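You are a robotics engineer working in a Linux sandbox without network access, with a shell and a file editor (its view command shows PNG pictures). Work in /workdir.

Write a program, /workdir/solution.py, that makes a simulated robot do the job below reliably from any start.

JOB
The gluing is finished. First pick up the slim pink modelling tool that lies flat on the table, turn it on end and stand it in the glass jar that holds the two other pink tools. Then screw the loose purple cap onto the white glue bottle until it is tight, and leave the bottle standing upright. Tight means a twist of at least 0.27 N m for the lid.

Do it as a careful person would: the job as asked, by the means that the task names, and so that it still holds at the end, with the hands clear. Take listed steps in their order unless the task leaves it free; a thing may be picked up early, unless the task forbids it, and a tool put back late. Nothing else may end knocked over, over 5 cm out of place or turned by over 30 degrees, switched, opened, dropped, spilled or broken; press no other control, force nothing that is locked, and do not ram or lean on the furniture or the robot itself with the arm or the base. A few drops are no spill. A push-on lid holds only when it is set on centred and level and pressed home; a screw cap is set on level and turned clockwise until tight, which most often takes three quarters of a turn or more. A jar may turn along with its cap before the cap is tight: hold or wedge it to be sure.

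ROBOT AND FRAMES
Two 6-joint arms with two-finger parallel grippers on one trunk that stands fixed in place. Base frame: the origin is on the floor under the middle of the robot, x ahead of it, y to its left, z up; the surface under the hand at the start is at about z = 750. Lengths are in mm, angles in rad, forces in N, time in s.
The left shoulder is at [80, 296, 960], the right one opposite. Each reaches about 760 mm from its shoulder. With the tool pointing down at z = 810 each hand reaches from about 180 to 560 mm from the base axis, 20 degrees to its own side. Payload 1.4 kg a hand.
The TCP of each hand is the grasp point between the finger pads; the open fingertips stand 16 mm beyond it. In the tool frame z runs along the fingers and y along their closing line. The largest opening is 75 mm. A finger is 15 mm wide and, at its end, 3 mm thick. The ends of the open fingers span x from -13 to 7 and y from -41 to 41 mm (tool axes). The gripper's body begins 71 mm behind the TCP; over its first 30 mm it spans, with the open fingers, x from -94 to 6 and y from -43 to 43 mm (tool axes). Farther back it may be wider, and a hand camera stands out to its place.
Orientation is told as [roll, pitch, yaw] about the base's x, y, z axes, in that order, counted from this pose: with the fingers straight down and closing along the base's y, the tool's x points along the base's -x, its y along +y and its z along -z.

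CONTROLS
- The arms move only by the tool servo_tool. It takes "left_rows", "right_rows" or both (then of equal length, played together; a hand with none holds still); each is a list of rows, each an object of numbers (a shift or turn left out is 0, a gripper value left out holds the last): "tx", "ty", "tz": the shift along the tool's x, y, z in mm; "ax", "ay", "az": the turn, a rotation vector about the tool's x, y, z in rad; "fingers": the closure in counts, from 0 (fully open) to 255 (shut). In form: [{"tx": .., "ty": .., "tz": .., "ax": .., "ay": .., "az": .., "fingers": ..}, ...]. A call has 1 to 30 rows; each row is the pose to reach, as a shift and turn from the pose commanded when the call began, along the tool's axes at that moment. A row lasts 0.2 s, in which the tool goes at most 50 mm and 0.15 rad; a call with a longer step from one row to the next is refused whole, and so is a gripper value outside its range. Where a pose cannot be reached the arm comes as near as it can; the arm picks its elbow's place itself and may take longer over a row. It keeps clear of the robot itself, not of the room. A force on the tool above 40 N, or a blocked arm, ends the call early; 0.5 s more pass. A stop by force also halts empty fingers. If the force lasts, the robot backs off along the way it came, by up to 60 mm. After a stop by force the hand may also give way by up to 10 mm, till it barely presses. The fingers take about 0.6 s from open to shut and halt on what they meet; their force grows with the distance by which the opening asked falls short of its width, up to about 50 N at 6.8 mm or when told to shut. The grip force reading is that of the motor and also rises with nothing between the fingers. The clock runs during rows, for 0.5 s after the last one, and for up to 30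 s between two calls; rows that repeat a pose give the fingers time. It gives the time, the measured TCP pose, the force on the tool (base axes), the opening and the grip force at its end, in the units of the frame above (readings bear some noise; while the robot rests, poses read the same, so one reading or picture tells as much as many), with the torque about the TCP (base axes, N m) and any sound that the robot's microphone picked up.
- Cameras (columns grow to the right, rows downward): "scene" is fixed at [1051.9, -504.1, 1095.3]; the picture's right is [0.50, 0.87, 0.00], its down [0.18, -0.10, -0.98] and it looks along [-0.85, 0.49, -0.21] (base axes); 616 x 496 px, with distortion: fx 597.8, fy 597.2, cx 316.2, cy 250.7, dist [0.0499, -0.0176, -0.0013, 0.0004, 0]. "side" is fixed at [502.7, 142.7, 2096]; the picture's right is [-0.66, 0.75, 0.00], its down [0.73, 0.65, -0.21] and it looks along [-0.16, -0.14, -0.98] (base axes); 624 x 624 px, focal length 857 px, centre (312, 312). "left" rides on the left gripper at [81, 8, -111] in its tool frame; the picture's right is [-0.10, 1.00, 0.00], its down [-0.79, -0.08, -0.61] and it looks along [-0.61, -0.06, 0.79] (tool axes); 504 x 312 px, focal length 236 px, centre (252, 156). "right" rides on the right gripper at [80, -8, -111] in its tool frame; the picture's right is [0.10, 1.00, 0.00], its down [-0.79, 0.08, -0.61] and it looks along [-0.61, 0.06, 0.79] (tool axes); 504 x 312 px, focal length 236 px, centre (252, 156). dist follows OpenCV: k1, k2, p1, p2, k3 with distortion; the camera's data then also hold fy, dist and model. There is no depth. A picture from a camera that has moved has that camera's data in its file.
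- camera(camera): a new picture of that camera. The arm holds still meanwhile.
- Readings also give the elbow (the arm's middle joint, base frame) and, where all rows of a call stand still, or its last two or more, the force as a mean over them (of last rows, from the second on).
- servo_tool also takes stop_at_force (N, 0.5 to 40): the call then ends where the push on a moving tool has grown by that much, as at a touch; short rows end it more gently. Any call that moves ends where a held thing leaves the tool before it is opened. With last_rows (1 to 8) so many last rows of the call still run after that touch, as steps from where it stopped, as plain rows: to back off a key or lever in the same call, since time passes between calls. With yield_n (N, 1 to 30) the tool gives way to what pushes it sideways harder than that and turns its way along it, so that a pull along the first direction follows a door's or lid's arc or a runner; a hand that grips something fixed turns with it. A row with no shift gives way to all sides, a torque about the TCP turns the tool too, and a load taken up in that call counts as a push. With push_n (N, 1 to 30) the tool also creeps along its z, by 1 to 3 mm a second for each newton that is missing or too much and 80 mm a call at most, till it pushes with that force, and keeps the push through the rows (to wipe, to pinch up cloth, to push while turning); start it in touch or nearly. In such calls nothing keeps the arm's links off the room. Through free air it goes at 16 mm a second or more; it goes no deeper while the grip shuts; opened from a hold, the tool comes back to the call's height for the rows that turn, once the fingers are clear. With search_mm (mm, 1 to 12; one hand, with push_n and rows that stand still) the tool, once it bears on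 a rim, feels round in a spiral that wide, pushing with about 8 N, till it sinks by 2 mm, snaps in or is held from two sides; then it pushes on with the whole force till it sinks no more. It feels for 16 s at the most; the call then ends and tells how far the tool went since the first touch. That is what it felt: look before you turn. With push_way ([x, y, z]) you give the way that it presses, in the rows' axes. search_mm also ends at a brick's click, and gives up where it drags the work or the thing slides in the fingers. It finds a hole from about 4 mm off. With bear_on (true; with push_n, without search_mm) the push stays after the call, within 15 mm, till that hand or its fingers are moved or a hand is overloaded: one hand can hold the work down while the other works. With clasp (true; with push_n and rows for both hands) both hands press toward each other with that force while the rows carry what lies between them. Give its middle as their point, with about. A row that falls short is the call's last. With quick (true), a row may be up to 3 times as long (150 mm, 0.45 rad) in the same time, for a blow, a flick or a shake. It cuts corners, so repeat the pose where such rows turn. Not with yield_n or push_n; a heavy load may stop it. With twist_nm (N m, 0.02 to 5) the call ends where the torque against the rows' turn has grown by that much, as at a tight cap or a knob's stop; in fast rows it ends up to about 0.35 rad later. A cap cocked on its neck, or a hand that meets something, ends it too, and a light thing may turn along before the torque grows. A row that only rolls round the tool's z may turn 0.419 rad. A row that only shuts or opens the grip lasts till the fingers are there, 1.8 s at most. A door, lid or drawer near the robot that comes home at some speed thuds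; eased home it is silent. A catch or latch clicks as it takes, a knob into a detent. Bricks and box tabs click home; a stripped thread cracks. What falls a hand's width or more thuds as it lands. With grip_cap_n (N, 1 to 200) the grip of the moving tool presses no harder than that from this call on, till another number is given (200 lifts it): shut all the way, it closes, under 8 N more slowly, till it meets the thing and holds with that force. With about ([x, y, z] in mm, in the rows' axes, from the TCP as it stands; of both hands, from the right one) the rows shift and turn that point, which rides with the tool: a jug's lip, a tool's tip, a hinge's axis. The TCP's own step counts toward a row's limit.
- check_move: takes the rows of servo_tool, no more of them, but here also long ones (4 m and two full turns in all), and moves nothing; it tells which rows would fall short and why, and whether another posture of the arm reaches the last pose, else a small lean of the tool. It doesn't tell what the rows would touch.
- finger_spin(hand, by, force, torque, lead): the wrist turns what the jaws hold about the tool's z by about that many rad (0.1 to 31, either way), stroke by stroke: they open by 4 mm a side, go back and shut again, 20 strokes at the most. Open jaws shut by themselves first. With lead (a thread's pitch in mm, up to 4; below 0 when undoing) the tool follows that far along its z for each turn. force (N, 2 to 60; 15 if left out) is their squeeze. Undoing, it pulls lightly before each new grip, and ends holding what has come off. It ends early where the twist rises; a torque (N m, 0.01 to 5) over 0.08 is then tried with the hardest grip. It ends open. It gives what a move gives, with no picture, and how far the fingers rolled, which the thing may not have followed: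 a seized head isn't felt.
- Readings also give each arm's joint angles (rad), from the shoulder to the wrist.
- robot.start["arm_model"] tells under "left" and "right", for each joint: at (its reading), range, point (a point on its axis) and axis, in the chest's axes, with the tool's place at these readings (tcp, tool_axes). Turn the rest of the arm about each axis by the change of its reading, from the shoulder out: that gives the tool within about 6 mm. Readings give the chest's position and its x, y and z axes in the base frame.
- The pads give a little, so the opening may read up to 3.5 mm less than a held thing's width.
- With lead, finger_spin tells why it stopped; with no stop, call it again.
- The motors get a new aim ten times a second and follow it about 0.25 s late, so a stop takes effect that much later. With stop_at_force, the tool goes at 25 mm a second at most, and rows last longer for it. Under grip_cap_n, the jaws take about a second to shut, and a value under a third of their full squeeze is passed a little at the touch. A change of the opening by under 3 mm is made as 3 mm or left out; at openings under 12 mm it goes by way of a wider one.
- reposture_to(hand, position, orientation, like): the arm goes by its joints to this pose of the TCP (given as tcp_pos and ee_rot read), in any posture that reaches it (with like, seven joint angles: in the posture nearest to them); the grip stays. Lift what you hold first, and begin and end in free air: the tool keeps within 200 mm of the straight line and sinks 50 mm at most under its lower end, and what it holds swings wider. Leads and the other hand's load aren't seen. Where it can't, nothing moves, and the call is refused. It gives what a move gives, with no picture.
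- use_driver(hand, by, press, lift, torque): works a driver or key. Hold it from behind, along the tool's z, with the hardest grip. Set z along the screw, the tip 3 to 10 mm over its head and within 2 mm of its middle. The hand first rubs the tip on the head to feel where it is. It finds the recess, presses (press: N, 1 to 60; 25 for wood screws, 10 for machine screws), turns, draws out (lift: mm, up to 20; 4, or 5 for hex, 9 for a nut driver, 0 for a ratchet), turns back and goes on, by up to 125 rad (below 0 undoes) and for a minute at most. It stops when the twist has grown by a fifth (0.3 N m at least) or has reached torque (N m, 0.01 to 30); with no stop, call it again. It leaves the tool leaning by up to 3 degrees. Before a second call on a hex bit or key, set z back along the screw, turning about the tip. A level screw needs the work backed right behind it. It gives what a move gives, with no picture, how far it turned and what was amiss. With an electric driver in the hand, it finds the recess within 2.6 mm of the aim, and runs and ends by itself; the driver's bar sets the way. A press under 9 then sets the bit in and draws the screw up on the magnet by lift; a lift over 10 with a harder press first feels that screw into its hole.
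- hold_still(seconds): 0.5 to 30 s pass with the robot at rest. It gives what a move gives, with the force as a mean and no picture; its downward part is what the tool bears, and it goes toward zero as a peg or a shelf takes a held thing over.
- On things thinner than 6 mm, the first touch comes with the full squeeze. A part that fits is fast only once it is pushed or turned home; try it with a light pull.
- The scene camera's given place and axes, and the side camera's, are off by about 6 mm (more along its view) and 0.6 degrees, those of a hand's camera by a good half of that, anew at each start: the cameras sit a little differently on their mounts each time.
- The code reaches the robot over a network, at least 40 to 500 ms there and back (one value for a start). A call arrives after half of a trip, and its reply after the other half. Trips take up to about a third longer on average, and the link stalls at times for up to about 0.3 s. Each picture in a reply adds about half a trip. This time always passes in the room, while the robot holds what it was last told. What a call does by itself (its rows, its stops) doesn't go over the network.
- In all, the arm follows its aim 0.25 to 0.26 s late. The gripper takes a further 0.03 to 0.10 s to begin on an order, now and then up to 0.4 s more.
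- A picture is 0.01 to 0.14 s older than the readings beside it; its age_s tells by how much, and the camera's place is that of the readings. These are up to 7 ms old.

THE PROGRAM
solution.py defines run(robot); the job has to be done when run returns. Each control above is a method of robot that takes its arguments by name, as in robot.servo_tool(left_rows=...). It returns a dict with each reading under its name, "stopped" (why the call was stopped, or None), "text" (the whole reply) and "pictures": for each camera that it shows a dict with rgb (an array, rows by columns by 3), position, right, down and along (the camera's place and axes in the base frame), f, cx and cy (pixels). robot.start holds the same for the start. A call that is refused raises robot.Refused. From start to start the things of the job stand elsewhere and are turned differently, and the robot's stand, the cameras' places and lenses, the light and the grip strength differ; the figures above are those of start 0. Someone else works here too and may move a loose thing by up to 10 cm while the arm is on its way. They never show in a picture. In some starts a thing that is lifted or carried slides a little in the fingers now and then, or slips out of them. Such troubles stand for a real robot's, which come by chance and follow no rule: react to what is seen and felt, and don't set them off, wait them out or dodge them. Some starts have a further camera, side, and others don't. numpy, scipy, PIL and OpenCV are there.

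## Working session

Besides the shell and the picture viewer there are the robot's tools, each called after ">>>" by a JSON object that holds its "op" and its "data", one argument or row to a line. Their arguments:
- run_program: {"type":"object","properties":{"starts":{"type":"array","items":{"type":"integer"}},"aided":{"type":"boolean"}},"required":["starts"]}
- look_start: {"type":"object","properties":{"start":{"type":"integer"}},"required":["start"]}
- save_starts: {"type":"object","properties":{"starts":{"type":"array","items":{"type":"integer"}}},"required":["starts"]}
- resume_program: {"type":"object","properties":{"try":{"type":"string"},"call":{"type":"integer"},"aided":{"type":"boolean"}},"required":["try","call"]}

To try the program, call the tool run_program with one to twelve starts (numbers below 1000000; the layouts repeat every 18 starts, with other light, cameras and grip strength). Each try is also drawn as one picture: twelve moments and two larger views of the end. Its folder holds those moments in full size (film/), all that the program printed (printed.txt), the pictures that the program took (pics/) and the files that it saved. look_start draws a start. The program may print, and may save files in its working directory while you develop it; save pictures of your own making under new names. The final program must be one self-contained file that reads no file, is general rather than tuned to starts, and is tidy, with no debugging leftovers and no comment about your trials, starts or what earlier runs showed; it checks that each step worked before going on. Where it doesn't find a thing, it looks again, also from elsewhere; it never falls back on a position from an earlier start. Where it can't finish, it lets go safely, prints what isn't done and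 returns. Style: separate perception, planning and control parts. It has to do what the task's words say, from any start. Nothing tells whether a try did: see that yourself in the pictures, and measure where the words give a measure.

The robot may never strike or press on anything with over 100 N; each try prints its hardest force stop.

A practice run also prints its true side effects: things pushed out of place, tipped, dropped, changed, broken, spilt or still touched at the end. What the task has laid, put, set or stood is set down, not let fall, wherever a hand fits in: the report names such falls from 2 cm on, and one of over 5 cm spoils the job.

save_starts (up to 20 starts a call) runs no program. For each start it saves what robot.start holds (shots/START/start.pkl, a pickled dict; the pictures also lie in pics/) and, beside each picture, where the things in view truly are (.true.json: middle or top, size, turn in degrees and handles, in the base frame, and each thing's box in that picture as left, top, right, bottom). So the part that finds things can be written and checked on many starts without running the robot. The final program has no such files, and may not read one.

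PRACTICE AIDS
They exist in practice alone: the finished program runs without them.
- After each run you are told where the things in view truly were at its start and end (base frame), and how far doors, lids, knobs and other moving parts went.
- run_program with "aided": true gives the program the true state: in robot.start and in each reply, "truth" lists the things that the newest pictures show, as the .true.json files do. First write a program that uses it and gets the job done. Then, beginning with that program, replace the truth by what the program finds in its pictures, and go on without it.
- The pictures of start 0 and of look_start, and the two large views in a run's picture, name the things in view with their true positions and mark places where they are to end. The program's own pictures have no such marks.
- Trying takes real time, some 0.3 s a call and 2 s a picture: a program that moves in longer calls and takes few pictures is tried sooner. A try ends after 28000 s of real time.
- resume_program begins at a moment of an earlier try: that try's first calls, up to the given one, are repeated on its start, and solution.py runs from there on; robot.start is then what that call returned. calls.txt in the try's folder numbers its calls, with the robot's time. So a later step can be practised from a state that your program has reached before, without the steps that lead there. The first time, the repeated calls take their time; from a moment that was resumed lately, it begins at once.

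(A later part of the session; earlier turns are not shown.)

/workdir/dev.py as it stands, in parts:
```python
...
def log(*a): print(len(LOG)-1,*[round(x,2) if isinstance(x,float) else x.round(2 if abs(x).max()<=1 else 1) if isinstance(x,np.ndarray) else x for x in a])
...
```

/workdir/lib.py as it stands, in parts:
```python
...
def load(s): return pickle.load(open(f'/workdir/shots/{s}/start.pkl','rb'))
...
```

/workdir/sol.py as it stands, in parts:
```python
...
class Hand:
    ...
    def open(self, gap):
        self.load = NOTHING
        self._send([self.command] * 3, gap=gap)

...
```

>>> {"op": "run_program", "data": {
  "starts": [105,110,111,114,115,116,117,118],
  "aided": true
}}

```text
start 105: the program ran to its end; ended at 1065 s after 586 calls; force stops 0; side effects: none; picture: runs/030_start105/film.png
truly, at the start (base frame, mm): spoon modelling tool middle [501.0, -153.0, 754.0], turned 78.0 degrees; tool jar top [540.0, -39.0, 756.0], turned 111.0 degrees; glue bottle middle [462.0, 91.0, 826.0], turned -135.0 degrees; paint brush middle [341.0, 94.0, 837.0], turned 90.0 degrees; paint brush middle [334.0, 51.0, 838.0], turned 91.0 degrees; paint brush middle [376.0, 66.0, 837.0], turned 90.0 degrees; brush cup middle [350.0, 70.0, 795.0], turned 90.0 degrees; banding wheel plate middle [385.0, 235.0, 800.0], turned to -0.0 degrees (shut 0.0, open 360.0); clear plastic bag middle [402.0, -332.0, 770.0]; white clay ball middle [397.0, -356.0, 772.0]; lid middle [420.0, 10.0, 759.0], turned 90.0 degrees; lid middle [545.0, -310.0, 969.0], turned 130.0 degrees; yellow paint pot lid middle [535.0, 100.0, 779.0], turned 90.0 degrees; blue paint pot lid middle [522.0, 212.0, 779.0], turned 90.0 degrees; toothpick middle [295.0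, -85.0, 751.0], turned 88.0 degrees; ball modelling tool middle [537.0, -34.0, 825.0], turned 116.0 degrees
truly, at the end (base frame, mm): spoon modelling tool middle [536.0, -56.0, 834.0], turned -54.0 degrees; tool jar top [539.0, -40.0, 756.0], turned 112.0 degrees; glue bottle middle [462.0, 98.0, 826.0], turned -137.0 degrees; lid middle [545.0, -310.0, 969.0], turned 130.0 degrees; resin lamp middle [405.0, 460.0, 795.0], turned 90.0 degrees; resin lamp button middle [440.0, 510.0, 843.0], slid to -0.0 (shut 0.0, open 2.0); clear plastic bag middle [402.0, -332.0, 770.0]; white clay ball middle [397.0, -356.0, 772.0]; banding wheel plate middle [385.0, 235.0, 800.0], turned to -0.0 degrees (shut 0.0, open 360.0); resin lamp drawer middle [442.0, 460.0, 774.0], slid to 0.0 (shut 0.0, open 100.0); water bottle middle [545.0, -310.0, 862.0], turned 130.0 degrees; pink booklet cover middle [330.0, -239.0, 753.0], turned to -0.0 degrees (shut 0.0, open 178.0); pink booklet middle [330.0, -238.0, 751.0], turned -74.0 degrees; banding wheel middle [385.0, 235.0, 770.0], turned 90.0 degrees; resin pot lid middle [528.0, 341.0, 779.0], turned 90.0 degrees; paint brush middle [341.0, 94.0, 837.0], turned 90.0 degrees
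truly, parts that move: banding wheel plate turns from 0 (shut) to 360 (open) degrees: -0 at the start, -0 to -0 on the way, -0 at the end; resin lamp drawer slides from 0 (shut) to 100 (open) mm: 0 at the start, 0 to 0 on the way, 0 at the end; pink booklet cover turns from 0 (shut) to 178 (open) degrees: -0 at the start, -0 to -0 on the way, -0 at the end; resin lamp button slides from 0 (shut) to 2 (open) mm: -0 at the start, -0 to -0 on the way, -0 at the end
cpu 179 ['Setback: the right arm was stopped in row 7 (right hand): the held thing left the tool; th', 'Setback: the tool is not in the right hand', '374   LOWFIT capped bottle 0.21', '380   LOWFIT capped bottle 0.2', '392   LOWFIT capped bottle 0.2', '404   LOWFIT capped bottle 0.22']

start 110: the program ran to its end; ended at 810 s after 431 calls; force stops 0; side effects: none; picture: runs/030_start110/film.png
truly, at the start (base frame, mm): spoon modelling tool middle [501.0, -103.0, 754.0], turned 78.0 degrees; tool jar top [540.0, 11.0, 756.0], turned 111.0 degrees; glue bottle middle [453.0, 155.0, 826.0], turned 92.0 degrees; paint brush middle [341.0, 144.0, 837.0], turned 90.0 degrees; paint brush middle [334.0, 101.0, 838.0], turned 91.0 degrees; paint brush middle [375.0, 116.0, 837.0], turned 90.0 degrees; brush cup middle [350.0, 120.0, 795.0], turned 90.0 degrees; banding wheel plate middle [385.0, 285.0, 800.0], turned to -0.0 degrees (shut 0.0, open 360.0); clear plastic bag middle [402.0, -282.0, 770.0]; white clay ball middle [397.0, -306.0, 772.0]; lid middle [420.0, 60.0, 759.0], turned 90.0 degrees; lid middle [545.0, -260.0, 969.0], turned 130.0 degrees; toothpick middle [295.0, -35.0, 751.0], turned 88.0 degrees; yellow paint pot lid middle [535.0, 150.0, 779.0], turned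 90.0 degrees; blue paint pot lid middle [522.0, 262.0, 779.0], turned 90.0 degrees; ball modelling tool middle [537.0, 16.0, 825.0], turned 116.0 degrees
truly, at the end (base frame, mm): spoon modelling tool middle [537.0, -2.0, 831.0], turned -25.0 degrees; tool jar top [540.0, 11.0, 756.0], turned 111.0 degrees; glue bottle middle [451.0, 152.0, 826.0], turned 84.0 degrees; resin lamp middle [405.0, 510.0, 795.0], turned 90.0 degrees; lid middle [545.0, -260.0, 969.0], turned 130.0 degrees; banding wheel plate middle [385.0, 285.0, 800.0], turned to -0.0 degrees (shut 0.0, open 360.0); clear plastic bag middle [402.0, -282.0, 770.0]; white clay ball middle [397.0, -306.0, 772.0]; lid middle [451.0, 152.0, 897.0], turned 39.0 degrees; resin lamp drawer middle [442.0, 510.0, 774.0], slid to 0.0 (shut 0.0, open 100.0); paint brush middle [341.0, 144.0, 837.0], turned 90.0 degrees; water bottle middle [545.0, -260.0, 862.0], turned 130.0 degrees; resin pot lid middle [528.0, 391.0, 779.0], turned 90.0 degrees; paint brush middle [375.0, 116.0, 837.0], turned 90.0 degrees; resin pot middle [528.0, 391.0, 765.0], turned 90.0 degrees; pink booklet cover middle [330.0, -189.0, 753.0], turned to -0.0 degrees (shut 0.0, open 178.0)
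truly, parts that move: banding wheel plate turns from 0 (shut) to 360 (open) degrees: -0 at the start, -0 to -0 on the way, -0 at the end; resin lamp button slides from 0 (shut) to 2 (open) mm: -0 at the start, -0 to -0 on the way, -0 at the end; resin lamp drawer slides from 0 (shut) to 100 (open) mm: 0 at the start, 0 to 0 on the way, 0 at the end; pink booklet cover turns from 0 (shut) to 178 (open) degrees: -0 at the start, -0 to -0 on the way, -0 at the end
cpu 138 []

start 111: the program ran to its end; ended at 836 s after 417 calls; force stops 0; side effects: none; picture: runs/030_start111/film.png
truly, at the start (base frame, mm): spoon modelling tool middle [501.0, -103.0, 754.0], turned 78.0 degrees; tool jar top [540.0, 11.0, 756.0], turned 111.0 degrees; glue bottle middle [448.0, 157.0, 826.0], turned 158.0 degrees; paint brush middle [341.0, 144.0, 837.0], turned 90.0 degrees; paint brush middle [376.0, 115.0, 837.0], turned 90.0 degrees; paint brush middle [334.0, 100.0, 838.0], turned 91.0 degrees; banding wheel plate middle [385.0, 285.0, 800.0], turned to -0.0 degrees (shut 0.0, open 360.0); brush cup middle [350.0, 120.0, 795.0], turned 90.0 degrees; banding wheel middle [385.0, 285.0, 770.0], turned 90.0 degrees; clear plastic bag middle [402.0, -282.0, 770.0]; white clay ball middle [397.0, -306.0, 772.0]; blue paint pot lid middle [522.0, 262.0, 779.0], turned 90.0 degrees; lid middle [545.0, -260.0, 969.0], turned 130.0 degrees; lid middle [420.0, 60.0, 759.0], turned 90.0 degrees; blue paint pot middle [522.0, 262.0, 765.0], turned 90.0 degrees; yellow paint pot lid middle [535.0, 150.0, 779.0], turned 90.0 degrees
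truly, at the end (base frame, mm): spoon modelling tool middle [544.0, 2.0, 830.0], turned 1.0 degrees; tool jar top [540.0, 11.0, 756.0], turned 111.0 degrees; glue bottle middle [444.0, 159.0, 826.0], turned 156.0 degrees; lid middle [545.0, -260.0, 969.0], turned 130.0 degrees; resin lamp middle [405.0, 510.0, 795.0], turned 90.0 degrees; banding wheel plate middle [385.0, 285.0, 800.0], turned to -0.0 degrees (shut 0.0, open 360.0); clear plastic bag middle [402.0, -282.0, 770.0]; white clay ball middle [397.0, -306.0, 772.0]; lid middle [444.0, 159.0, 898.0], turned 31.0 degrees; banding wheel middle [385.0, 285.0, 770.0], turned 90.0 degrees; resin lamp drawer middle [442.0, 510.0, 774.0], slid to 0.0 (shut 0.0, open 100.0); paint brush middle [341.0, 144.0, 837.0], turned 90.0 degrees; water bottle middle [545.0, -260.0, 862.0], turned 130.0 degrees; resin pot lid middle [528.0, 391.0, 779.0], turned 90.0 degrees; paint brush middle [376.0, 115.0, 837.0], turned 90.0 degrees; resin pot middle [528.0, 391.0, 765.0], turned 90.0 degrees
truly, parts that move: banding wheel plate turns from 0 (shut) to 360 (open) degrees: -0 at the start, -0 to -0 on the way, -0 at the end; resin lamp button slides from 0 (shut) to 2 (open) mm: -0 at the start, -0 to -0 on the way, -0 at the end; resin lamp drawer slides from 0 (shut) to 100 (open) mm: 0 at the start, 0 to 0 on the way, 0 at the end; pink booklet cover turns from 0 (shut) to 178 (open) degrees: -0 at the start, -0 to -0 on the way, -0 at the end
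cpu 137 []

start 114: the program ran to its end; ended at 1428 s after 772 calls; force stops 0; side effects: none; picture: runs/030_start114/film.png
truly, at the start (base frame, mm): spoon modelling tool middle [501.0, -53.0, 754.0], turned 78.0 degrees; tool jar top [540.0, 61.0, 756.0], turned 111.0 degrees; glue bottle middle [444.0, 202.0, 826.0], turned 167.0 degrees; paint brush middle [333.0, 151.0, 838.0], turned 91.0 degrees; paint brush middle [341.0, 194.0, 837.0], turned 90.0 degrees; paint brush middle [375.0, 166.0, 837.0], turned 90.0 degrees; brush cup middle [350.0, 170.0, 795.0], turned 90.0 degrees; banding wheel plate middle [385.0, 335.0, 800.0], turned to -0.0 degrees (shut 0.0, open 360.0); lid middle [420.0, 110.0, 759.0], turned 90.0 degrees; clear plastic bag middle [402.0, -232.0, 770.0]; white clay ball middle [397.0, -256.0, 772.0]; toothpick middle [295.0, 15.0, 751.0], turned 88.0 degrees; banding wheel middle [385.0, 335.0, 770.0], turned 90.0 degrees; lid middle [545.0, -210.0, 969.0], turned 130.0 degrees; magenta clay pendant middle [331.0, -5.0, 755.0], turned 108.0 degrees; ball modelling tool middle [537.0, 66.0, 825.0], turned 116.0 degrees
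truly, at the end (base frame, mm): spoon modelling tool middle [535.0, 48.0, 831.0], turned -34.0 degrees; tool jar top [539.0, 62.0, 756.0], turned 112.0 degrees; glue bottle middle [444.0, 202.0, 826.0], turned 167.0 degrees; banding wheel plate middle [385.0, 335.0, 800.0], turned to -0.0 degrees (shut 0.0, open 360.0); paint brush middle [341.0, 194.0, 837.0], turned 90.0 degrees; resin lamp middle [405.0, 560.0, 795.0], turned 90.0 degrees; lid middle [545.0, -210.0, 969.0], turned 130.0 degrees; banding wheel middle [385.0, 335.0, 770.0], turned 90.0 degrees; paint brush middle [375.0, 166.0, 837.0], turned 90.0 degrees; clear plastic bag middle [402.0, -232.0, 770.0]; paint brush middle [333.0, 151.0, 838.0], turned 91.0 degrees; white clay ball middle [397.0, -256.0, 772.0]; resin lamp drawer middle [442.0, 560.0, 774.0], slid to 0.0 (shut 0.0, open 100.0); resin pot lid middle [528.0, 441.0, 779.0], turned 90.0 degrees; brush cup middle [350.0, 170.0, 795.0], turned 90.0 degrees; blue paint pot lid middle [522.0, 312.0, 779.0], turned 90.0 degrees
truly, parts that move: banding wheel plate turns from 0 (shut) to 360 (open) degrees: -0 at the start, -0 to -0 on the way, -0 at the end; resin lamp drawer slides from 0 (shut) to 100 (open) mm: 0 at the start, 0 to 0 on the way, 0 at the end; pink booklet cover turns from 0 (shut) to 178 (open) degrees: -0 at the start, -0 to -0 on the way, -0 at the end; resin lamp button slides from 0 (shut) to 2 (open) mm: -0 at the start, -0 to -0 on the way, -0 at the end; ink pad lid turns from 0 (shut) to 175 (open) degrees: -0 at the start, -0 to -0 on the way, -0 at the end
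cpu 311 ['186   LOWFIT tool 0.76', 'Setback: the tool is not seen where it should be', '258   LOWFIT tool 0.79', '261   LOWFIT tool 0.77', 'Setback: the tool is not seen where it should be', '334   LOWFIT tool 0.74', 'Setback: the tool is not seen where it should be', '405   LOWFIT tool 0.75', 'Setback: the tool is not seen where it should be', '478   LOWFIT tool 0.77', 'Setback: the tool is not seen where it should be', '549   LOWFIT tool 0.81', '552   LOWFIT tool 0.71', 'Setback: the tool is not seen where it should be', '628   LOWFIT tool 0.77', 'Setback: the tool is not seen where it should be', '702   LOWFIT tool 0.76', 'Setback: the tool is not seen where it should be', 'Not done: the modelling tool does not stand in the jar', 'Not done: the cap is not tight on the upright glue bottle']

start 115: the program ran to its end; ended at 777 s after 415 calls; force stops 0; side effects: white bit tipped; white bit was pushed out of place; picture: runs/030_start115/film.png
truly, at the start (base frame, mm): spoon modelling tool middle [501.0, -103.0, 754.0], turned 78.0 degrees; tool jar top [540.0, 11.0, 756.0], turned 111.0 degrees; glue bottle middle [473.0, 184.0, 826.0], turned -178.0 degrees; paint brush middle [341.0, 144.0, 837.0], turned 90.0 degrees; paint brush middle [334.0, 101.0, 838.0], turned 91.0 degrees; paint brush middle [375.0, 116.0, 837.0], turned 90.0 degrees; brush cup middle [350.0, 120.0, 795.0], turned 90.0 degrees; banding wheel plate middle [385.0, 285.0, 800.0], turned to -0.0 degrees (shut 0.0, open 360.0); clear plastic bag middle [402.0, -282.0, 770.0]; banding wheel middle [385.0, 285.0, 770.0], turned 90.0 degrees; white clay ball middle [397.0, -306.0, 772.0]; lid middle [420.0, 60.0, 759.0], turned 90.0 degrees; lid middle [545.0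, -260.0, 969.0], turned 130.0 degrees; toothpick middle [295.0, -35.0, 751.0], turned 88.0 degrees; yellow paint pot lid middle [535.0, 150.0, 779.0], turned 90.0 degrees; blue paint pot lid middle [522.0, 262.0, 779.0], turned 90.0 degrees
truly, at the end (base frame, mm): spoon modelling tool middle [537.0, -2.0, 830.0], turned -30.0 degrees; tool jar top [540.0, 11.0, 756.0], turned 111.0 degrees; glue bottle middle [468.0, 185.0, 826.0], turned 179.0 degrees; resin lamp middle [405.0, 510.0, 795.0], turned 90.0 degrees; lid middle [545.0, -260.0, 969.0], turned 130.0 degrees; banding wheel plate middle [385.0, 285.0, 800.0], turned to -0.0 degrees (shut 0.0, open 360.0); resin lamp button middle [440.0, 560.0, 843.0], slid to -0.0 (shut 0.0, open 2.0); clear plastic bag middle [402.0, -282.0, 770.0]; lid middle [468.0, 185.0, 898.0], turned 36.0 degrees; white clay ball middle [397.0, -306.0, 772.0]; banding wheel middle [385.0, 285.0, 770.0], turned 90.0 degrees; resin lamp drawer middle [442.0, 510.0, 774.0], slid to 0.0 (shut 0.0, open 100.0); paint brush middle [341.0, 144.0, 837.0], turned 90.0 degrees; water bottle middle [545.0, -260.0, 862.0], turned 130.0 degrees; resin pot lid middle [528.0, 391.0, 779.0], turned 90.0 degrees; paint brush middle [375.0, 116.0, 837.0], turned 90.0 degrees
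truly, parts that move: banding wheel plate turns from 0 (shut) to 360 (open) degrees: -0 at the start, -0 to -0 on the way, -0 at the end; resin lamp button slides from 0 (shut) to 2 (open) mm: -0 at the start, -0 to -0 on the way, -0 at the end; resin lamp drawer slides from 0 (shut) to 100 (open) mm: 0 at the start, 0 to 0 on the way, 0 at the end; pink booklet cover turns from 0 (shut) to 178 (open) degrees: -0 at the start, -0 to -0 on the way, -0 at the end
cpu 141 []

start 116: the program ran to its end; ended at 785 s after 411 calls; force stops 0; side effects: none; picture: runs/030_start116/film.png
truly, at the start (base frame, mm): spoon modelling tool middle [501.0, -53.0, 754.0], turned 78.0 degrees; tool jar top [540.0, 61.0, 756.0], turned 111.0 degrees; glue bottle middle [461.0, 234.0, 826.0], turned 177.0 degrees; paint brush middle [334.0, 150.0, 838.0], turned 91.0 degrees; paint brush middle [341.0, 194.0, 837.0], turned 90.0 degrees; paint brush middle [376.0, 165.0, 837.0], turned 90.0 degrees; brush cup middle [350.0, 170.0, 795.0], turned 90.0 degrees; banding wheel plate middle [385.0, 335.0, 800.0], turned to -0.0 degrees (shut 0.0, open 360.0); clear plastic bag middle [402.0, -232.0, 770.0]; lid middle [420.0, 110.0, 759.0], turned 90.0 degrees; white clay ball middle [397.0, -256.0, 772.0]; toothpick middle [295.0, 15.0, 751.0], turned 88.0 degrees; banding wheel middle [385.0, 335.0, 770.0], turned 90.0 degrees; lid middle [545.0, -210.0, 969.0], turned 130.0 degrees; magenta clay pendant middle [331.0, -5.0, 755.0], turned 108.0 degrees; pendant cord end middle [308.0, -31.0, 751.0]
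truly, at the end (base frame, mm): spoon modelling tool middle [543.0, 48.0, 830.0], turned 0.0 degrees; tool jar top [540.0, 61.0, 756.0], turned 111.0 degrees; glue bottle middle [457.0, 233.0, 826.0], turned 174.0 degrees; lid middle [457.0, 233.0, 898.0], turned 42.0 degrees; banding wheel plate middle [385.0, 335.0, 800.0], turned to -0.0 degrees (shut 0.0, open 360.0); paint brush middle [341.0, 194.0, 837.0], turned 90.0 degrees; resin lamp middle [405.0, 560.0, 795.0], turned 90.0 degrees; lid middle [545.0, -210.0, 969.0], turned 130.0 degrees; banding wheel middle [385.0, 335.0, 770.0], turned 90.0 degrees; resin lamp button middle [440.0, 610.0, 843.0], slid to -0.0 (shut 0.0, open 2.0); clear plastic bag middle [402.0, -232.0, 770.0]; paint brush middle [376.0, 165.0, 837.0], turned 90.0 degrees; paint brush middle [334.0, 150.0, 838.0], turned 91.0 degrees; white clay ball middle [397.0, -256.0, 772.0]; resin lamp drawer middle [442.0, 560.0, 774.0], slid to 0.0 (shut 0.0, open 100.0); resin pot lid middle [528.0, 441.0, 779.0], turned 90.0 degrees
truly, parts that move: banding wheel plate turns from 0 (shut) to 360 (open) degrees: -0 at the start, -0 to -0 on the way, -0 at the end; resin lamp button slides from 0 (shut) to 2 (open) mm: -0 at the start, -0 to -0 on the way, -0 at the end; resin lamp drawer slides from 0 (shut) to 100 (open) mm: 0 at the start, 0 to 0 on the way, 0 at the end; pink booklet cover turns from 0 (shut) to 178 (open) degrees: -0 at the start, -0 to -0 on the way, -0 at the end
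cpu 144 []

start 117: the program ran to its end; ended at 944 s after 406 calls; force stops 0; side effects: none; picture: runs/030_start117/film.png
truly, at the start (base frame, mm): spoon modelling tool middle [501.0, -53.0, 754.0], turned 78.0 degrees; tool jar top [540.0, 61.0, 756.0], turned 111.0 degrees; glue bottle middle [438.0, 228.0, 826.0], turned 142.0 degrees; paint brush middle [341.0, 194.0, 837.0], turned 90.0 degrees; paint brush middle [334.0, 150.0, 838.0], turned 91.0 degrees; paint brush middle [376.0, 165.0, 837.0], turned 90.0 degrees; brush cup middle [350.0, 170.0, 795.0], turned 90.0 degrees; banding wheel plate middle [385.0, 335.0, 800.0], turned to -0.0 degrees (shut 0.0, open 360.0); clear plastic bag middle [402.0, -232.0, 770.0]; lid middle [420.0, 110.0, 759.0], turned 90.0 degrees; white clay ball middle [397.0, -256.0, 772.0]; banding wheel middle [385.0, 335.0, 770.0], turned 90.0 degrees; toothpick middle [295.0, 15.0, 751.0], turned 88.0 degrees; lid middle [545.0, -210.0, 969.0], turned 130.0 degrees; magenta clay pendant middle [331.0, -5.0, 755.0], turned 108.0 degrees; ball modelling tool middle [537.0, 66.0, 825.0], turned 116.0 degrees
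truly, at the end (base frame, mm): spoon modelling tool middle [536.0, 48.0, 831.0], turned -29.0 degrees; tool jar top [539.0, 61.0, 756.0], turned 111.0 degrees; glue bottle middle [436.0, 228.0, 826.0], turned 140.0 degrees; lid middle [436.0, 228.0, 898.0], turned -154.0 degrees; banding wheel plate middle [385.0, 335.0, 800.0], turned to -0.0 degrees (shut 0.0, open 360.0); paint brush middle [341.0, 194.0, 837.0], turned 90.0 degrees; resin lamp middle [405.0, 560.0, 795.0], turned 90.0 degrees; lid middle [545.0, -210.0, 969.0], turned 130.0 degrees; banding wheel middle [385.0, 335.0, 770.0], turned 90.0 degrees; paint brush middle [376.0, 165.0, 837.0], turned 90.0 degrees; resin lamp button middle [440.0, 610.0, 843.0], slid to -0.0 (shut 0.0, open 2.0); paint brush middle [334.0, 150.0, 838.0], turned 91.0 degrees; clear plastic bag middle [402.0, -232.0, 770.0]; white clay ball middle [397.0, -256.0, 772.0]; resin lamp drawer middle [442.0, 560.0, 774.0], slid to 0.0 (shut 0.0, open 100.0); resin pot lid middle [528.0, 441.0, 779.0], turned 90.0 degrees
truly, parts that move: banding wheel plate turns from 0 (shut) to 360 (open) degrees: -0 at the start, -0 to -0 on the way, -0 at the end; resin lamp button slides from 0 (shut) to 2 (open) mm: -0 at the start, -0 to -0 on the way, -0 at the end; resin lamp drawer slides from 0 (shut) to 100 (open) mm: 0 at the start, 0 to 0 on the way, 0 at the end; pink booklet cover turns from 0 (shut) to 178 (open) degrees: -0 at the start, -0 to -0 on the way, -0 at the end
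cpu 135 []

start 118: the program ran to its end; ended at 822 s after 437 calls; force stops 0; side effects: none; picture: runs/030_start118/film.png
truly, at the start (base frame, mm): spoon modelling tool middle [551.0, -53.0, 754.0], turned 78.0 degrees; tool jar top [590.0, 61.0, 756.0], turned 111.0 degrees; glue bottle middle [509.0, 195.0, 826.0], turned -123.0 degrees; paint brush middle [391.0, 194.0, 837.0], turned 90.0 degrees; paint brush middle [384.0, 150.0, 838.0], turned 91.0 degrees; paint brush middle [426.0, 165.0, 837.0], turned 90.0 degrees; brush cup middle [400.0, 170.0, 795.0], turned 90.0 degrees; banding wheel plate middle [435.0, 335.0, 800.0], turned to -0.0 degrees (shut 0.0, open 360.0); banding wheel middle [435.0, 335.0, 770.0], turned 90.0 degrees; clear plastic bag middle [452.0, -232.0, 770.0]; white clay ball middle [447.0, -256.0, 772.0]; lid middle [470.0, 110.0, 759.0], turned 90.0 degrees; toothpick middle [345.0, 15.0, 751.0], turned 88.0 degrees; ink pad lid middle [452.0, -625.0, 764.0], turned to -0.0 degrees (shut 0.0, open 175.0); blue paint pot lid middle [572.0, 312.0, 779.0], turned 90.0 degrees; ink pad middle [451.0, -625.0, 756.0], turned 90.0 degrees
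truly, at the end (base frame, mm): spoon modelling tool middle [594.0, 48.0, 831.0], turned 4.0 degrees; tool jar top [589.0, 61.0, 756.0], turned 112.0 degrees; glue bottle middle [507.0, 197.0, 826.0], turned -125.0 degrees; banding wheel plate middle [435.0, 335.0, 800.0], turned to -0.0 degrees (shut 0.0, open 360.0); paint brush middle [391.0, 194.0, 837.0], turned 90.0 degrees; lid middle [507.0, 197.0, 898.0], turned 33.0 degrees; resin lamp middle [455.0, 560.0, 795.0], turned 90.0 degrees; banding wheel middle [435.0, 335.0, 770.0], turned 90.0 degrees; clear plastic bag middle [452.0, -232.0, 770.0]; paint brush middle [384.0, 150.0, 838.0], turned 91.0 degrees; paint brush middle [426.0, 165.0, 837.0], turned 90.0 degrees; lid middle [595.0, -210.0, 969.0], turned 130.0 degrees; white clay ball middle [447.0, -256.0, 772.0]; brush cup middle [400.0, 170.0, 795.0], turned 90.0 degrees; resin lamp drawer middle [492.0, 560.0, 774.0], slid to 0.0 (shut 0.0, open 100.0); resin pot lid middle [578.0, 441.0, 779.0], turned 90.0 degrees
truly, parts that move: banding wheel plate turns from 0 (shut) to 360 (open) degrees: -0 at the start, -0 to -0 on the way, -0 at the end; ink pad lid turns from 0 (shut) to 175 (open) degrees: -0 at the start, -0 to -0 on the way, -0 at the end; resin lamp button slides from 0 (shut) to 2 (open) mm: -0 at the start, -0 to -0 on the way, -0 at the end; resin lamp drawer slides from 0 (shut) to 100 (open) mm: 0 at the start, 0 to 0 on the way, 0 at the end; pink booklet cover turns from 0 (shut) to 178 (open) degrees: -0 at the start, -0 to -0 on the way, -0 at the end
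cpu 140 []
```

```bash
cd /workdir && cut -c1-220 runs/030_start114/full.txt | head -90; cat rp.py m6.py
```

```text
68 SURVEY [493.9 -52.2 754.2] [532.9  60.4 861.8] [412.9 108.7 750. ] [437.9 199.9 902.3] False 279 [0.17 0.04 0.08 0.01 0.65 0.36 0.96]
68 plan [-22.8   9.7   7.9   7.6   9.5] [  1. -36.   0. -12.] [-20. -70.   0.]
77 down [ 1.5  0.2 -3.5] [-2.1, -0.3, 1.6]
78 closed 7.0 [ 2.4  0.2 -3.1]
88 plan [8.9 8.9] [  1.  36.  -3. -12.] None
97 down [-1.1 -0.1 -3.9] [-1.3, -1.6, 3.6]
98 closed 7.4 [-1.5 -0.  -5.6]
99 insertion room 21.79
107 errors [-14.3  -0.1   1. ] [-8.9 -2.4  0.4] [0.12 0.68 0.5 ]
112 in [ 0.8  0.6 -8.4] [-1.6, -1.1, 2.6]
182 SURVEY [ 298.9 -102.9  754.2] [532.7  60.6 861.9] [412.7 108.5 750. ] [438.  199.7 902.4] False 270 [0.15 0.05 0.08 0.02 0.37 0.29 0.81]
182 plan [12. 12.] [  1.  36. -14.   0.] None
186   LOWFIT tool 0.76
Setback: the tool is not seen where it should be
256 SURVEY [ 300.  -102.9  754.2] [532.8  60.5 861.8] [412.7 108.6 750. ] [437.9 199.8 902.2] False 334 [0.16 0.05 0.08 0.02 0.38 0.3  0.79]
256 plan [12. 12.] [ 1. 36.  3.  0.] None
258   LOWFIT tool 0.79
261   LOWFIT tool 0.77
Setback: the tool is not seen where it should be
331 SURVEY [ 299.  -103.   754.2] [532.2  61.1 862.1] [413.  108.7 750. ] [438.  199.7 902.2] False 277 [0.17 0.04 0.09 0.02 0.39 0.3  0.78]
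331 plan [12. 12.] [  1.  36. -14.   0.] None
334   LOWFIT tool 0.74
Setback: the tool is not seen where it should be
403 SURVEY [ 299.  -103.   754.2] [532.7  60.6 862.1] [412.6 108.7 750. ] [438.3 200.1 901.9] False 354 [0.16 0.05 0.08 0.02 0.37 0.29 0.8 ]
403 plan [12. 12.] [  1.  36. -14.   0.] None
405   LOWFIT tool 0.75
Setback: the tool is not seen where it should be
474 SURVEY [ 299.9 -102.7  754.2] [533.1  61.  861.6] [412.8 108.5 750. ] [438.  199.8 902.2] False 328 [0.16 0.05 0.08 0.02 0.4  0.3  0.8 ]
474 plan [12. 12.] [  1.  36. -14.   0.] None
478   LOWFIT tool 0.77
Setback: the tool is not seen where it should be
547 SURVEY [ 299.  -103.1  754.2] [532.8  60.4 861.9] [412.8 108.7 750. ] [438.1 200.  902.1] False 243 [0.16 0.06 0.08 0.02 0.39 0.3  0.8 ]
547 plan [12. 12.] [ 1. 36.  3.  0.] None
549   LOWFIT tool 0.81
552   LOWFIT tool 0.71
Setback: the tool is not seen where it should be
622 SURVEY [ 301.  -102.7  754.2] [532.9  61.1 861.9] [413.  108.6 750. ] [437.9 199.7 902.2] False 310 [0.18 0.04 0.09 0.01 0.38 0.29 0.79]
622 plan [12. 12.] [  1.  36. -14.   0.] None
628   LOWFIT tool 0.77
Setback: the tool is not seen where it should be
698 SURVEY [ 299.1 -103.3  754.2] [532.7  60.5 861.8] [412.7 108.7 750. ] [438.2 200.1 902. ] False 395 [0.16 0.05 0.08 0.02 0.37 0.3  0.81]
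698 plan [12. 12.] [ 1. 36. -9.  0.] None
702   LOWFIT tool 0.76
Setback: the tool is not seen where it should be
772 SURVEY [ 300.  -102.9  754.2] [532.6  60.4 861.8] [412.6 108.7 750. ] [438.  199.8 902.2] False 330 [0.16 0.05 0.08 0.02 0.37 0.3  0.79]
Not done: the modelling tool does not stand in the jar
Not done: the cap is not tight on the upright glue bottle
{'tool': [0.96, 0.97, 0.97, 0.96, 0.91, 0.83, 0.76, 0.79, 0.77, 0.74, 0.75, 0.77, 0.81, 0.71, 0.85, 0.77, 0.87, 0.76], 'jar': [0.56]}
# development: rebuild views from a log
from sol import *
import pickle,sys,time
np.set_printoptions(precision=2,suppress=True,linewidth=170)
class Fake:
    def __init__(s,st): s.start=st
def replay(d,upto=None):
    Lg=pickle.load(open(d+'/log.pkl','rb'));f=Fake(Lg[0][2]);link=Link(f);H={n:Hand(link,n) for n in('left','right')};views=[]
    for n,(k,kw,r) in enumerate(Lg[1:upto],1):
        if k=='camera':
            if kw['camera'] not in H: continue
            f.camera=lambda camera,r=r:r;v=H[kw['camera']].look();v.pic=r['pictures'][kw['camera']];v.n=n;v.truth=r.get('truth');views.append(v)
        else:
            link.readings.update(r)
            for nm,h in H.items():
                rows=kw.get(nm+'_rows')
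                if k=='servo_tool' and not rows: continue
                if k!='servo_tool' and kw.get('hand')!=nm: continue
                q0=getattr(h,'qlast',None)
                if k!='servo_tool' or r['stopped'] or 'out of reach' in r['text'] or 'push_n' in kw: h.command=h.read_pose()
                else:
                    w=rows[-1];h.command=Pose(h.command.world([w.get(a,0) for a in('tx','ty','tz')]),h.command.R@turn([w.get(a,0) for a in('ax','ay','az')]))
                if q0 is not None: h.track=getattr(h,'track',[])+[(h.q,h.aim,q0)]
                h.qlast=h.q
    return H,views,Lg
def startno(d): return int(d.rstrip('/').split('start')[-1])
def loaded(d):
    H,V,Lg=replay(d);C=pickle.load(open(d+'/cal.pkl','rb'))
    for k in H: H[k].arm.params=C[k]
    for v in V: v.update()
    note_table_colour(V[:32]);tr={}
    for r in Lg:
        for t in r[2].get('truth',[]):
            n=t['name']
            if n=='lid' and t['size'][2]!=18: continue
            tr.setdefault(n,np.array(t.get('centre',t.get('top'))))
    return H,V,Lg,tr
def withcal(d,upto=None):
    import os
    c='runs/017_start%d'%startno(d);c=d if os.path.exists(d+'/cal.pkl') else c;H,V,Lg=replay(d,upto);C=pickle.load(open(c+'/cal.pkl','rb'))
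    for k in H: H[k].arm.params=C[k]
    for v in V: v.update()
    note_table_colour(V[:32]);return H,V,Lg,pickle.load(open(c+'/scene.pkl','rb'))
def crop(v,pts,centre,size=400,z=3,col=(0,255,0)):
    I=cv2.resize(v.rgb[...,::-1],None,fx=z,fy=z,interpolation=cv2.INTER_CUBIC);px=lambda p:tuple(int(x) for x in v.project(p)*z+(z-1)/2+.5)
    for p in pts: cv2.circle(I,px(p),1,col,-1)
    x0,y0=np.clip(np.array(px(centre))-size//2,0,[504*z-size,312*z-size]);return I[y0:y0+size,x0:x0+size]
def bottle_pts(m): return np.vstack([ring(m,9.8,20),ring(m-19*UP,14.3,24),ring(m-66*UP,27,32)])
def trace(d,a,b,name,local=(0,0,0)):
    Lg=pickle.load(open(d+'/log.pkl','rb'));H,V,_=replay(d,2);C=pickle.load(open(d+'/cal.pkl','rb'));h=H[name];h.arm.params=C[name]
    for n in range(a,b):
        k,kw,r=Lg[n]
        if k=='camera':
            print(n,'cam',[(t['name'][:4],t['centre'],t.get('yaw'),t.get('tilt')) for t in r.get('truth',[]) if t['name'] in('glue bottle','spoon modelling tool') or t['name']=='lid' and t['size'][2]==18]);continue
        h.link.readings.update(r);print(n,len(kw.get(name+'_rows',[])),h.pose.world(local).round(1),h.gap,h.read('wrist_force'),h.read('torque'),r['stopped'] or '',r.get('sound') or '')
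def scene_of(d,k=0):
    D=pickle.load(open(d+'/scenes.pkl','rb'))[k];S=Scene.__new__(Scene);S.__dict__.update(D);S.tool=D['tool'] and Rod(*D['tool']);return S
def arms_of(d):
    H,V,Lg=replay(d,2);C=pickle.load(open(d+'/cal.pkl','rb'))
    for k in H: H[k].arm.params=C[k]
    return H
def mapim(S,rods=(),z=3,box=(30,350,90,520)):
    h=S.heights();I=cv2.applyColorMap(((h-750)/240*255).clip(0,255).astype(np.uint8),cv2.COLORMAP_TURBO);I[(h<755)&S.bare]=(255,255,255);I=cv2.resize(I,None,fx=3,fy=3,interpolation=cv2.INTER_NEAREST)
    px=lambda p:(int((p[1]-MAP_Y[0])*.75+1.5),int((p[0]-MAP_X[0])*.75+1.5))
    for r,c in zip((S.tool,*rods),((255,0,255),(0,160,0),(255,0,0))):
        if r: cv2.line(I,px(r.at(-81)),px(r.at(81)),c,3)
    return I[box[0]:box[1],box[2]:box[3]]
import pickle,sys,cv2,numpy as np
L=pickle.load(open(sys.argv[1]+'/log.pkl','rb'))
ims=[list(r['pictures'].values())[0]['rgb'] for k,kw,r in L if k=='camera']
a,b=int(sys.argv[2]),int(sys.argv[3]);ims=ims[a:b];n=int(sys.argv[4]) if len(sys.argv)>4 else 3
while len(ims)%n: ims.append(ims[0]*0)
cv2.imwrite('v/a.png',np.vstack([np.hstack(ims[i:i+n]) for i in range(0,len(ims),n)])[...,::-1])
```

View /workdir/runs/030_start114/film.png

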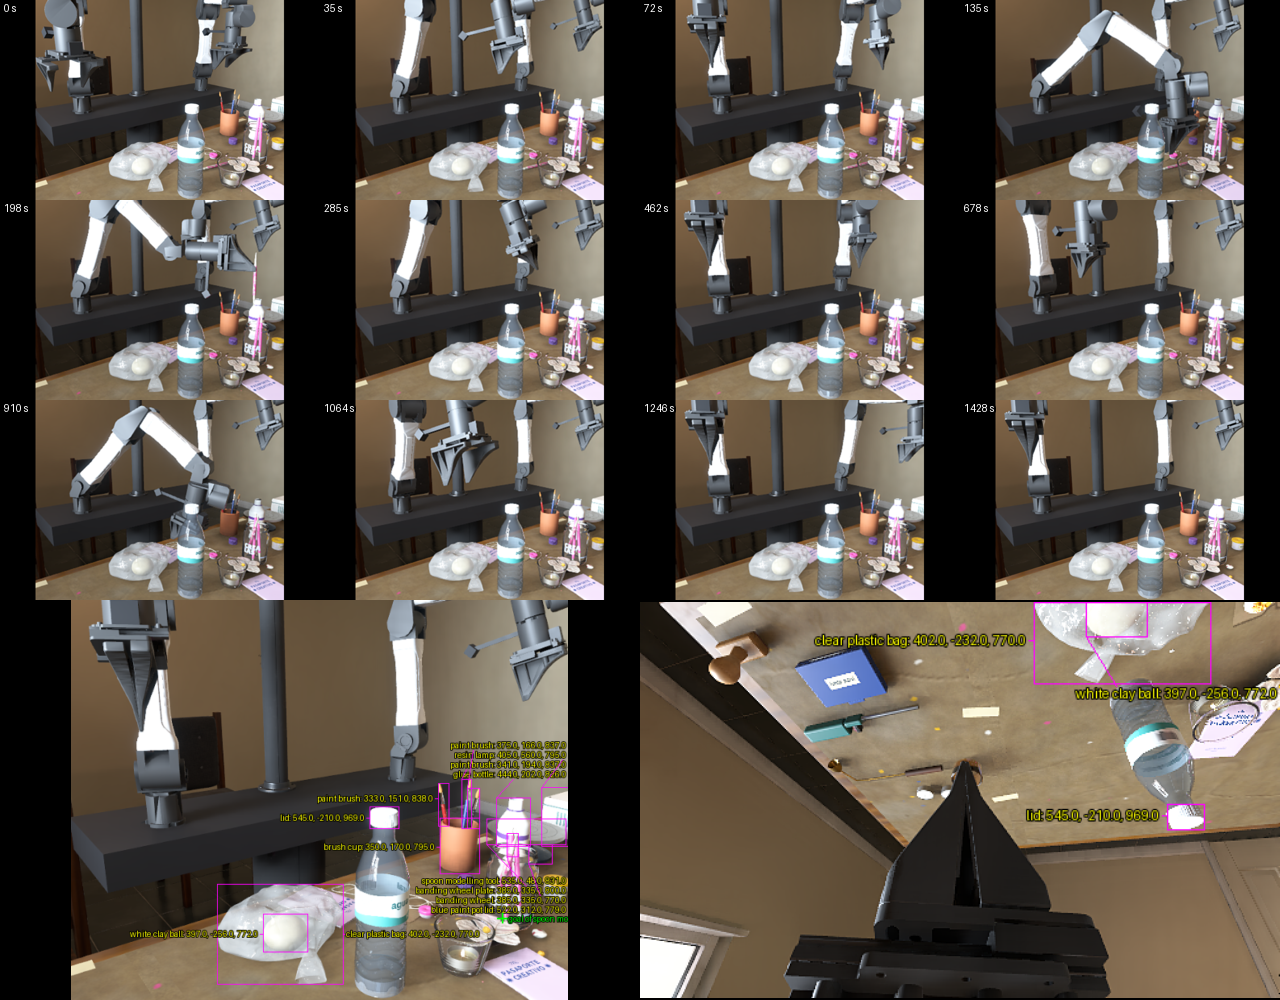

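View /workdir/runs/030_start115/film.png

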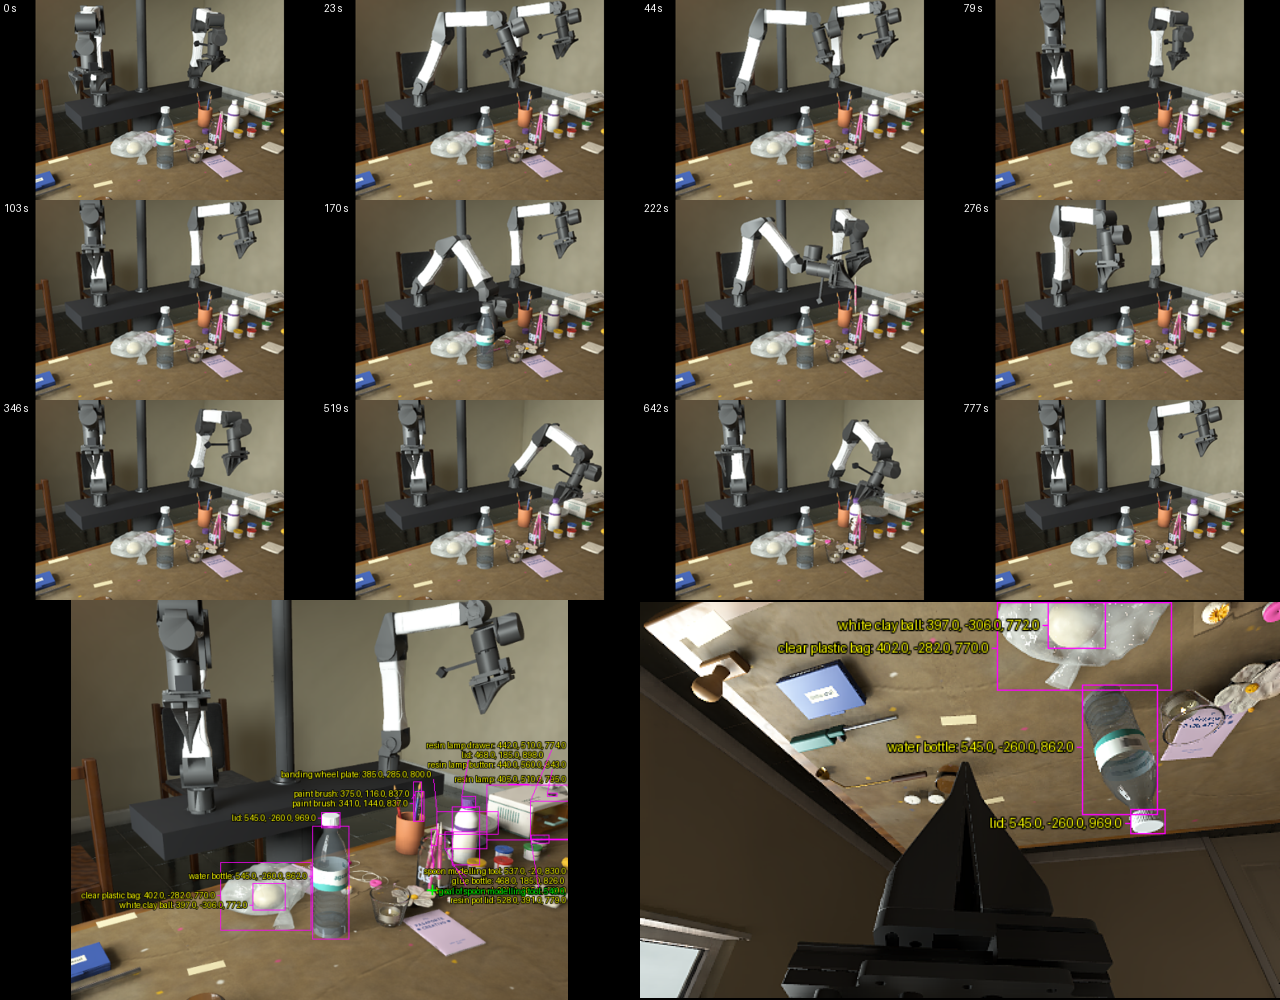

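```bash
cd /workdir && grep -h SURVEY runs/0{27,29,30}_*/full.txt | awk '{n=NF; print $(n-2),$(n-1),$n, ($3=="None"?"none":"TOOL")}' | tr -d ']' | sort -k4,4 -k1,1n | awk '{printf "%s/%s/%s/%s  ",$1,$2,$3,$4} END{print ""}' | fold -w 200 | head -40; grep -n "DBG" src/*.py | cut -c1-200; cut -c1-200 runs/030_start115/full.txt | grep -v ' dab \|twist' | head -50
python3 - <<'E'
import pickle
L=pickle.load(open('runs/030_start115/log.pkl','rb'))
last=None
for n,(k,kw,r) in enumerate(L):
    for t in r.get('truth',[]) or []:
        if 'bit' in t['name']:
            s=(t['name'],t.get('centre'),t.get('size'),t.get('yaw'),t.get('tilt'))
            if s!=last: print(n,s)
            last=s
print(sorted({t['name'] for k,kw,r in L for t in (r.get('truth') or [])}))
E
```

```text
0.22/0.6/none/  0.25/0.5/none/  0.29/0.8/TOOL/  0.3/0.8/TOOL/  0.3/0.8/TOOL/  0.37/0.29/0.81/TOOL  0.37/0.3/0.79/TOOL  0.37/0.3/0.81/TOOL  0.38/0.29/0.79/TOOL  0.38/0.3/0.79/TOOL  0.39/0.3/0.78/TOOL  
0.61/0.3/0.96/TOOL  0.62/0.28/0.96/TOOL  0.64/0.29/0.96/TOOL  0.64/0.3/0.96/TOOL  0.65/0.27/0.91/TOOL  0.65/0.28/0.96/TOOL  0.65/0.29/0.96/TOOL  0.65/0.3/0.96/TOOL  0.65/0.3/0.96/TOOL  0.65/0.3/0.96/T
OOL  0.65/0.3/0.96/TOOL  0.65/0.31/0.96/TOOL  0.65/0.32/0.96/TOOL  0.65/0.36/0.96/TOOL  0.66/0.26/0.93/TOOL  0.66/0.28/0.97/TOOL  0.66/0.29/0.96/TOOL  0.66/0.29/0.96/TOOL  0.66/0.3/0.95/TOOL  0.66/0.3
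/0.96/TOOL  0.66/0.3/0.96/TOOL  0.66/0.3/0.96/TOOL  0.66/0.3/0.96/TOOL  0.66/0.3/0.96/TOOL  0.66/0.32/0.96/TOOL  0.67/0.3/0.96/TOOL  0.67/0.32/0.96/TOOL  0.67/0.33/0.97/TOOL  0.68/0.3/0.96/TOOL  0.68/
0.31/0.96/TOOL  0.68/0.31/0.96/TOOL  0.68/0.31/0.97/TOOL  0.69/0.29/0.96/TOOL  0.71/0.3/0.96/TOOL  0.73/0.29/0.96/TOOL  0.74/0.28/0.96/TOOL  0.74/0.31/0.96/TOOL  0.27/0.22/0.52/none  0.28/0.21/0.57/no
ne  0.28/0.22/0.52/none  0.28/0.23/0.49/none  0.28/0.23/0.52/none  0.28/0.23/0.52/none  0.28/0.23/0.52/none  0.28/0.23/0.62/none  0.28/0.24/0.64/none  0.28/0.24/0.65/none  0.28/0.25/0.64/none  0.28/0.
26/0.63/none  0.28/0.28/0.71/none  0.29/0.21/0.64/none  0.29/0.22/0.57/none  0.29/0.22/0.62/none  0.29/0.22/0.63/none  0.29/0.23/0.67/none  0.29/0.23/0.68/none  0.29/0.24/0.64/none  0.29/0.24/0.64/non
e  0.29/0.24/0.68/none  0.29/0.25/0.63/none  0.29/0.25/0.64/none  0.29/0.25/0.64/none  0.29/0.25/0.66/none  0.29/0.25/0.66/none  0.29/0.28/0.62/none  0.29/0.28/0.62/none  0.29/0.28/0.72/none  0.29/0.2
9/0.65/none  0.29/0.29/0.73/none  0.29/0.29/0.75/none  0.3/0.21/0.64/none  0.3/0.23/0.64/none  0.3/0.23/0.65/none  0.3/0.24/0.63/none  0.3/0.24/0.64/none  0.3/0.24/0.65/none  0.3/0.28/0.64/none  0.3/0
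.28/0.73/none  0.3/0.28/0.75/none  0.3/0.29/0.64/none  0.3/0.29/0.73/none  0.3/0.29/0.73/none  0.3/0.29/0.75/none  0.3/0.3/0.64/none  0.31/0.2/0.66/none  0.31/0.21/0.66/none  0.31/0.21/0.66/none  0.31
/0.21/0.67/none  0.31/0.22/0.65/none  0.31/0.22/0.67/none  0.31/0.23/0.58/none  0.31/0.23/0.67/none  0.31/0.3/0.63/none  0.31/0.3/0.65/none  0.32/0.21/0.67/none  0.32/0.29/0.66/none  0.32/0.3/0.66/non
e  0.32/0.3/0.71/none  0.32/0.3/0.73/none  0.33/0.31/0.74/none  
src/22_things.py:188:    DBG['bottle'] = score, peak(np.where(np.linalg.norm(SEARCH - foot, axis=2) > 30, stripes * body, 0))[1]
src/22_things.py:205:    DBG['jar'] = score, peak(np.where(np.linalg.norm(SEARCH - foot, axis=2) > 12, rim * np.sqrt(tools.clip(0)), 0))[1]
src/22_things.py:291:    DBG['tool'] = score, max([0]+[r[1] for r in found if apart(r[0], foot) > 50]), quality
src/22_things.py:295:DBG={}
src/36_toolplans.py:126:            DBG[id(plans[-1][2])] = marks
src/36_toolplans.py:128:    DBG['plan'] = plans[0][0], worth, *DBG.get(id(relay),[])
src/37_capplans.py:50:    DBG['pick'] = max(plans, key=first, default=(-99,))[0]
src/37_capplans.py:127:                DBG[id(plans[-1][2])] = room, turn_room, least
src/37_capplans.py:129:    DBG['tight'] = DBG.get(id(plan))
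src/50_job.py:92:            log('plan', np.array(DBG['plan']), grip and np.r_[grip.way, grip.along, np.degrees([grip.pitch, grip.roll])], relay and relay[1].centre - scene.tool.centre)
src/51_cap.py:209:        log('tighten', place - scene.bottle, np.array(DBG['tight']), np.degrees([hold.yaw, stroke.pitch, stroke.yaw, stroke.sweep]))
68 SURVEY [500.1 -98.  754.2] [537.7  15.3 862.4] [418.1  61.8 750. ] [471.2 185.5 901.3] False 778 [0.17 0.03 0.11 0.02 0.65 0.28 0.96]
68 plan [-2.8  6.8  8.7  5.2  5.9] [  1. -36.   0.  -6.] [-20. -80.   0.]
78 down [-0.4  0.1 -3. ] [-0.5, -1.0, 2.5]
79 closed 8.0 [ 1.   0.4 -3.5]
89 plan [10.5 10.5] [  1.  36.  -9. -12.] None
100 down [ 2.7  0.4 -1.8] [-1.8, -0.1, 3.1]
101 closed 7.2 [ 4.   1.4 -2.7]
102 insertion room 23.07
110 errors [ 0.6 -6.7  2.4] [-1.2 -5.8  2.4] [ 1.  -0.3 -1.7]
115 in [ 0.6 -0.5 -6.7] [-0.1, -0.4, 2.2]
185 SURVEY None [537.9  14.8 862.2] [418.1  62.  750. ] [470.9 185.7 901.6] False 639 [0.17 0.04 0.11 0.02 0.29 0.22 0.63]
185 pick [ -20. -105.  110.]
187 cap [421.6  58.2 750. ]
189 cap [422.2  57.9 750. ]
199 taken -3.05 29.0 [-4.3 -0.  22.6]
203 over [-4.  -0.4 22.7] [474.1 184.1 900. ] glu[473,184,826]y-178t0 lid[460,209,935]y-55t2
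211 rim [-3.7 -3.2 -4.4]
216 run 29.57 [  0. -30. 105.]
219 capped [476.7 182.9 895.9] glu[474,185,826]y-178t0 lid[474,185,900]y-55t0
222 capped [477.5 183.6 895.9] glu[474,185,826]y-178t0 lid[474,185,900]y-55t0
234 capped [473.  191.6 895.9] glu[470,191,826]y-179t0 lid[470,191,899]y-160t0
243 capped [473.3 195.3 895.9] glu[471,195,826]y-180t0 lid[471,195,898]y94t0
243 tighten [ -24. -120.    0.] [ 8.8 14.4  8.8] [ 65. -30.  80.  30.]
247 capped [471.7 194.5 895.9] glu[471,195,826]y-180t0 lid[471,195,898]y94t0
250 capped [472.4 194.  895.9] glu[471,195,826]y-180t0 lid[471,195,898]y94t0
277 carried [-3.3 -0.7 -0.6]
280 band [-4.1  7.1  5.7]
284 held 53.2 [-0.9 -0.7  1.1]
294 tw 0.06/-0.06 0.07/-0.05 0.07/-0.02 0.07/-0.00 0.06/-0.03 0.06/-0.04 0.08/-0.04 0.07/-0.03 0.08/0.02 0.05/0.02
312 tw 0.06/-0.01 0.15/0.06 0.18/0.04 0.22/0.16 0.27/0.15 0.34/0.22 0.45/0.26 0.52/0.36 0.55/0.36 0.60/0.40
343 carried [-0.48 -0.46 -0.85]
415 SURVEY None [537.9  15.  862.4] None [465.9 186.7 900.8] True 710 [0.12 0.04 0.11 0.02 0.28 0.23 0.52]
{'tool': [0.97, 0.97, 0.97, 0.96, 0.89], 'jar': [0.44], 'cap': [0.8, 0.75, 0.8], 'bottle': [0.7], "bottle's mouth": [0.86], 'capped bottle': [0.32, 0.33, 0.35, 0.35, 0.75, 0.75], "bottle's band": [0.3
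['ball modelling tool', 'banding wheel', 'banding wheel plate', 'blue paint pot', 'blue paint pot lid', 'brush cup', 'candle glass', 'clay flower', 'clear plastic bag', 'cone modelling tool', 'cord offcut', 'glass tool jar', 'glue bottle', 'green paint pot', 'green paint pot lid', 'lid', 'magenta clay pendant', 'paint brush', 'pendant cord', 'pendant cord end', 'pink booklet', 'pink booklet cover', 'pink clay crumb', 'red paint pot', 'red paint pot lid', 'resin lamp', 'resin lamp button', 'resin lamp drawer', 'resin pot', 'resin pot lid', 'short white cord', 'small black dish', 'small paint pot', 'small paint pot lid', 'spoon modelling tool', 'sunflower bead', 'tea light', 'tool jar', 'toothpick', 'torn brown paper', 'water bottle', 'white clay ball', 'white clay charm', 'white clay crumb', 'white cord', 'yellow clay pellet', 'yellow paint pot', 'yellow paint pot lid']
```

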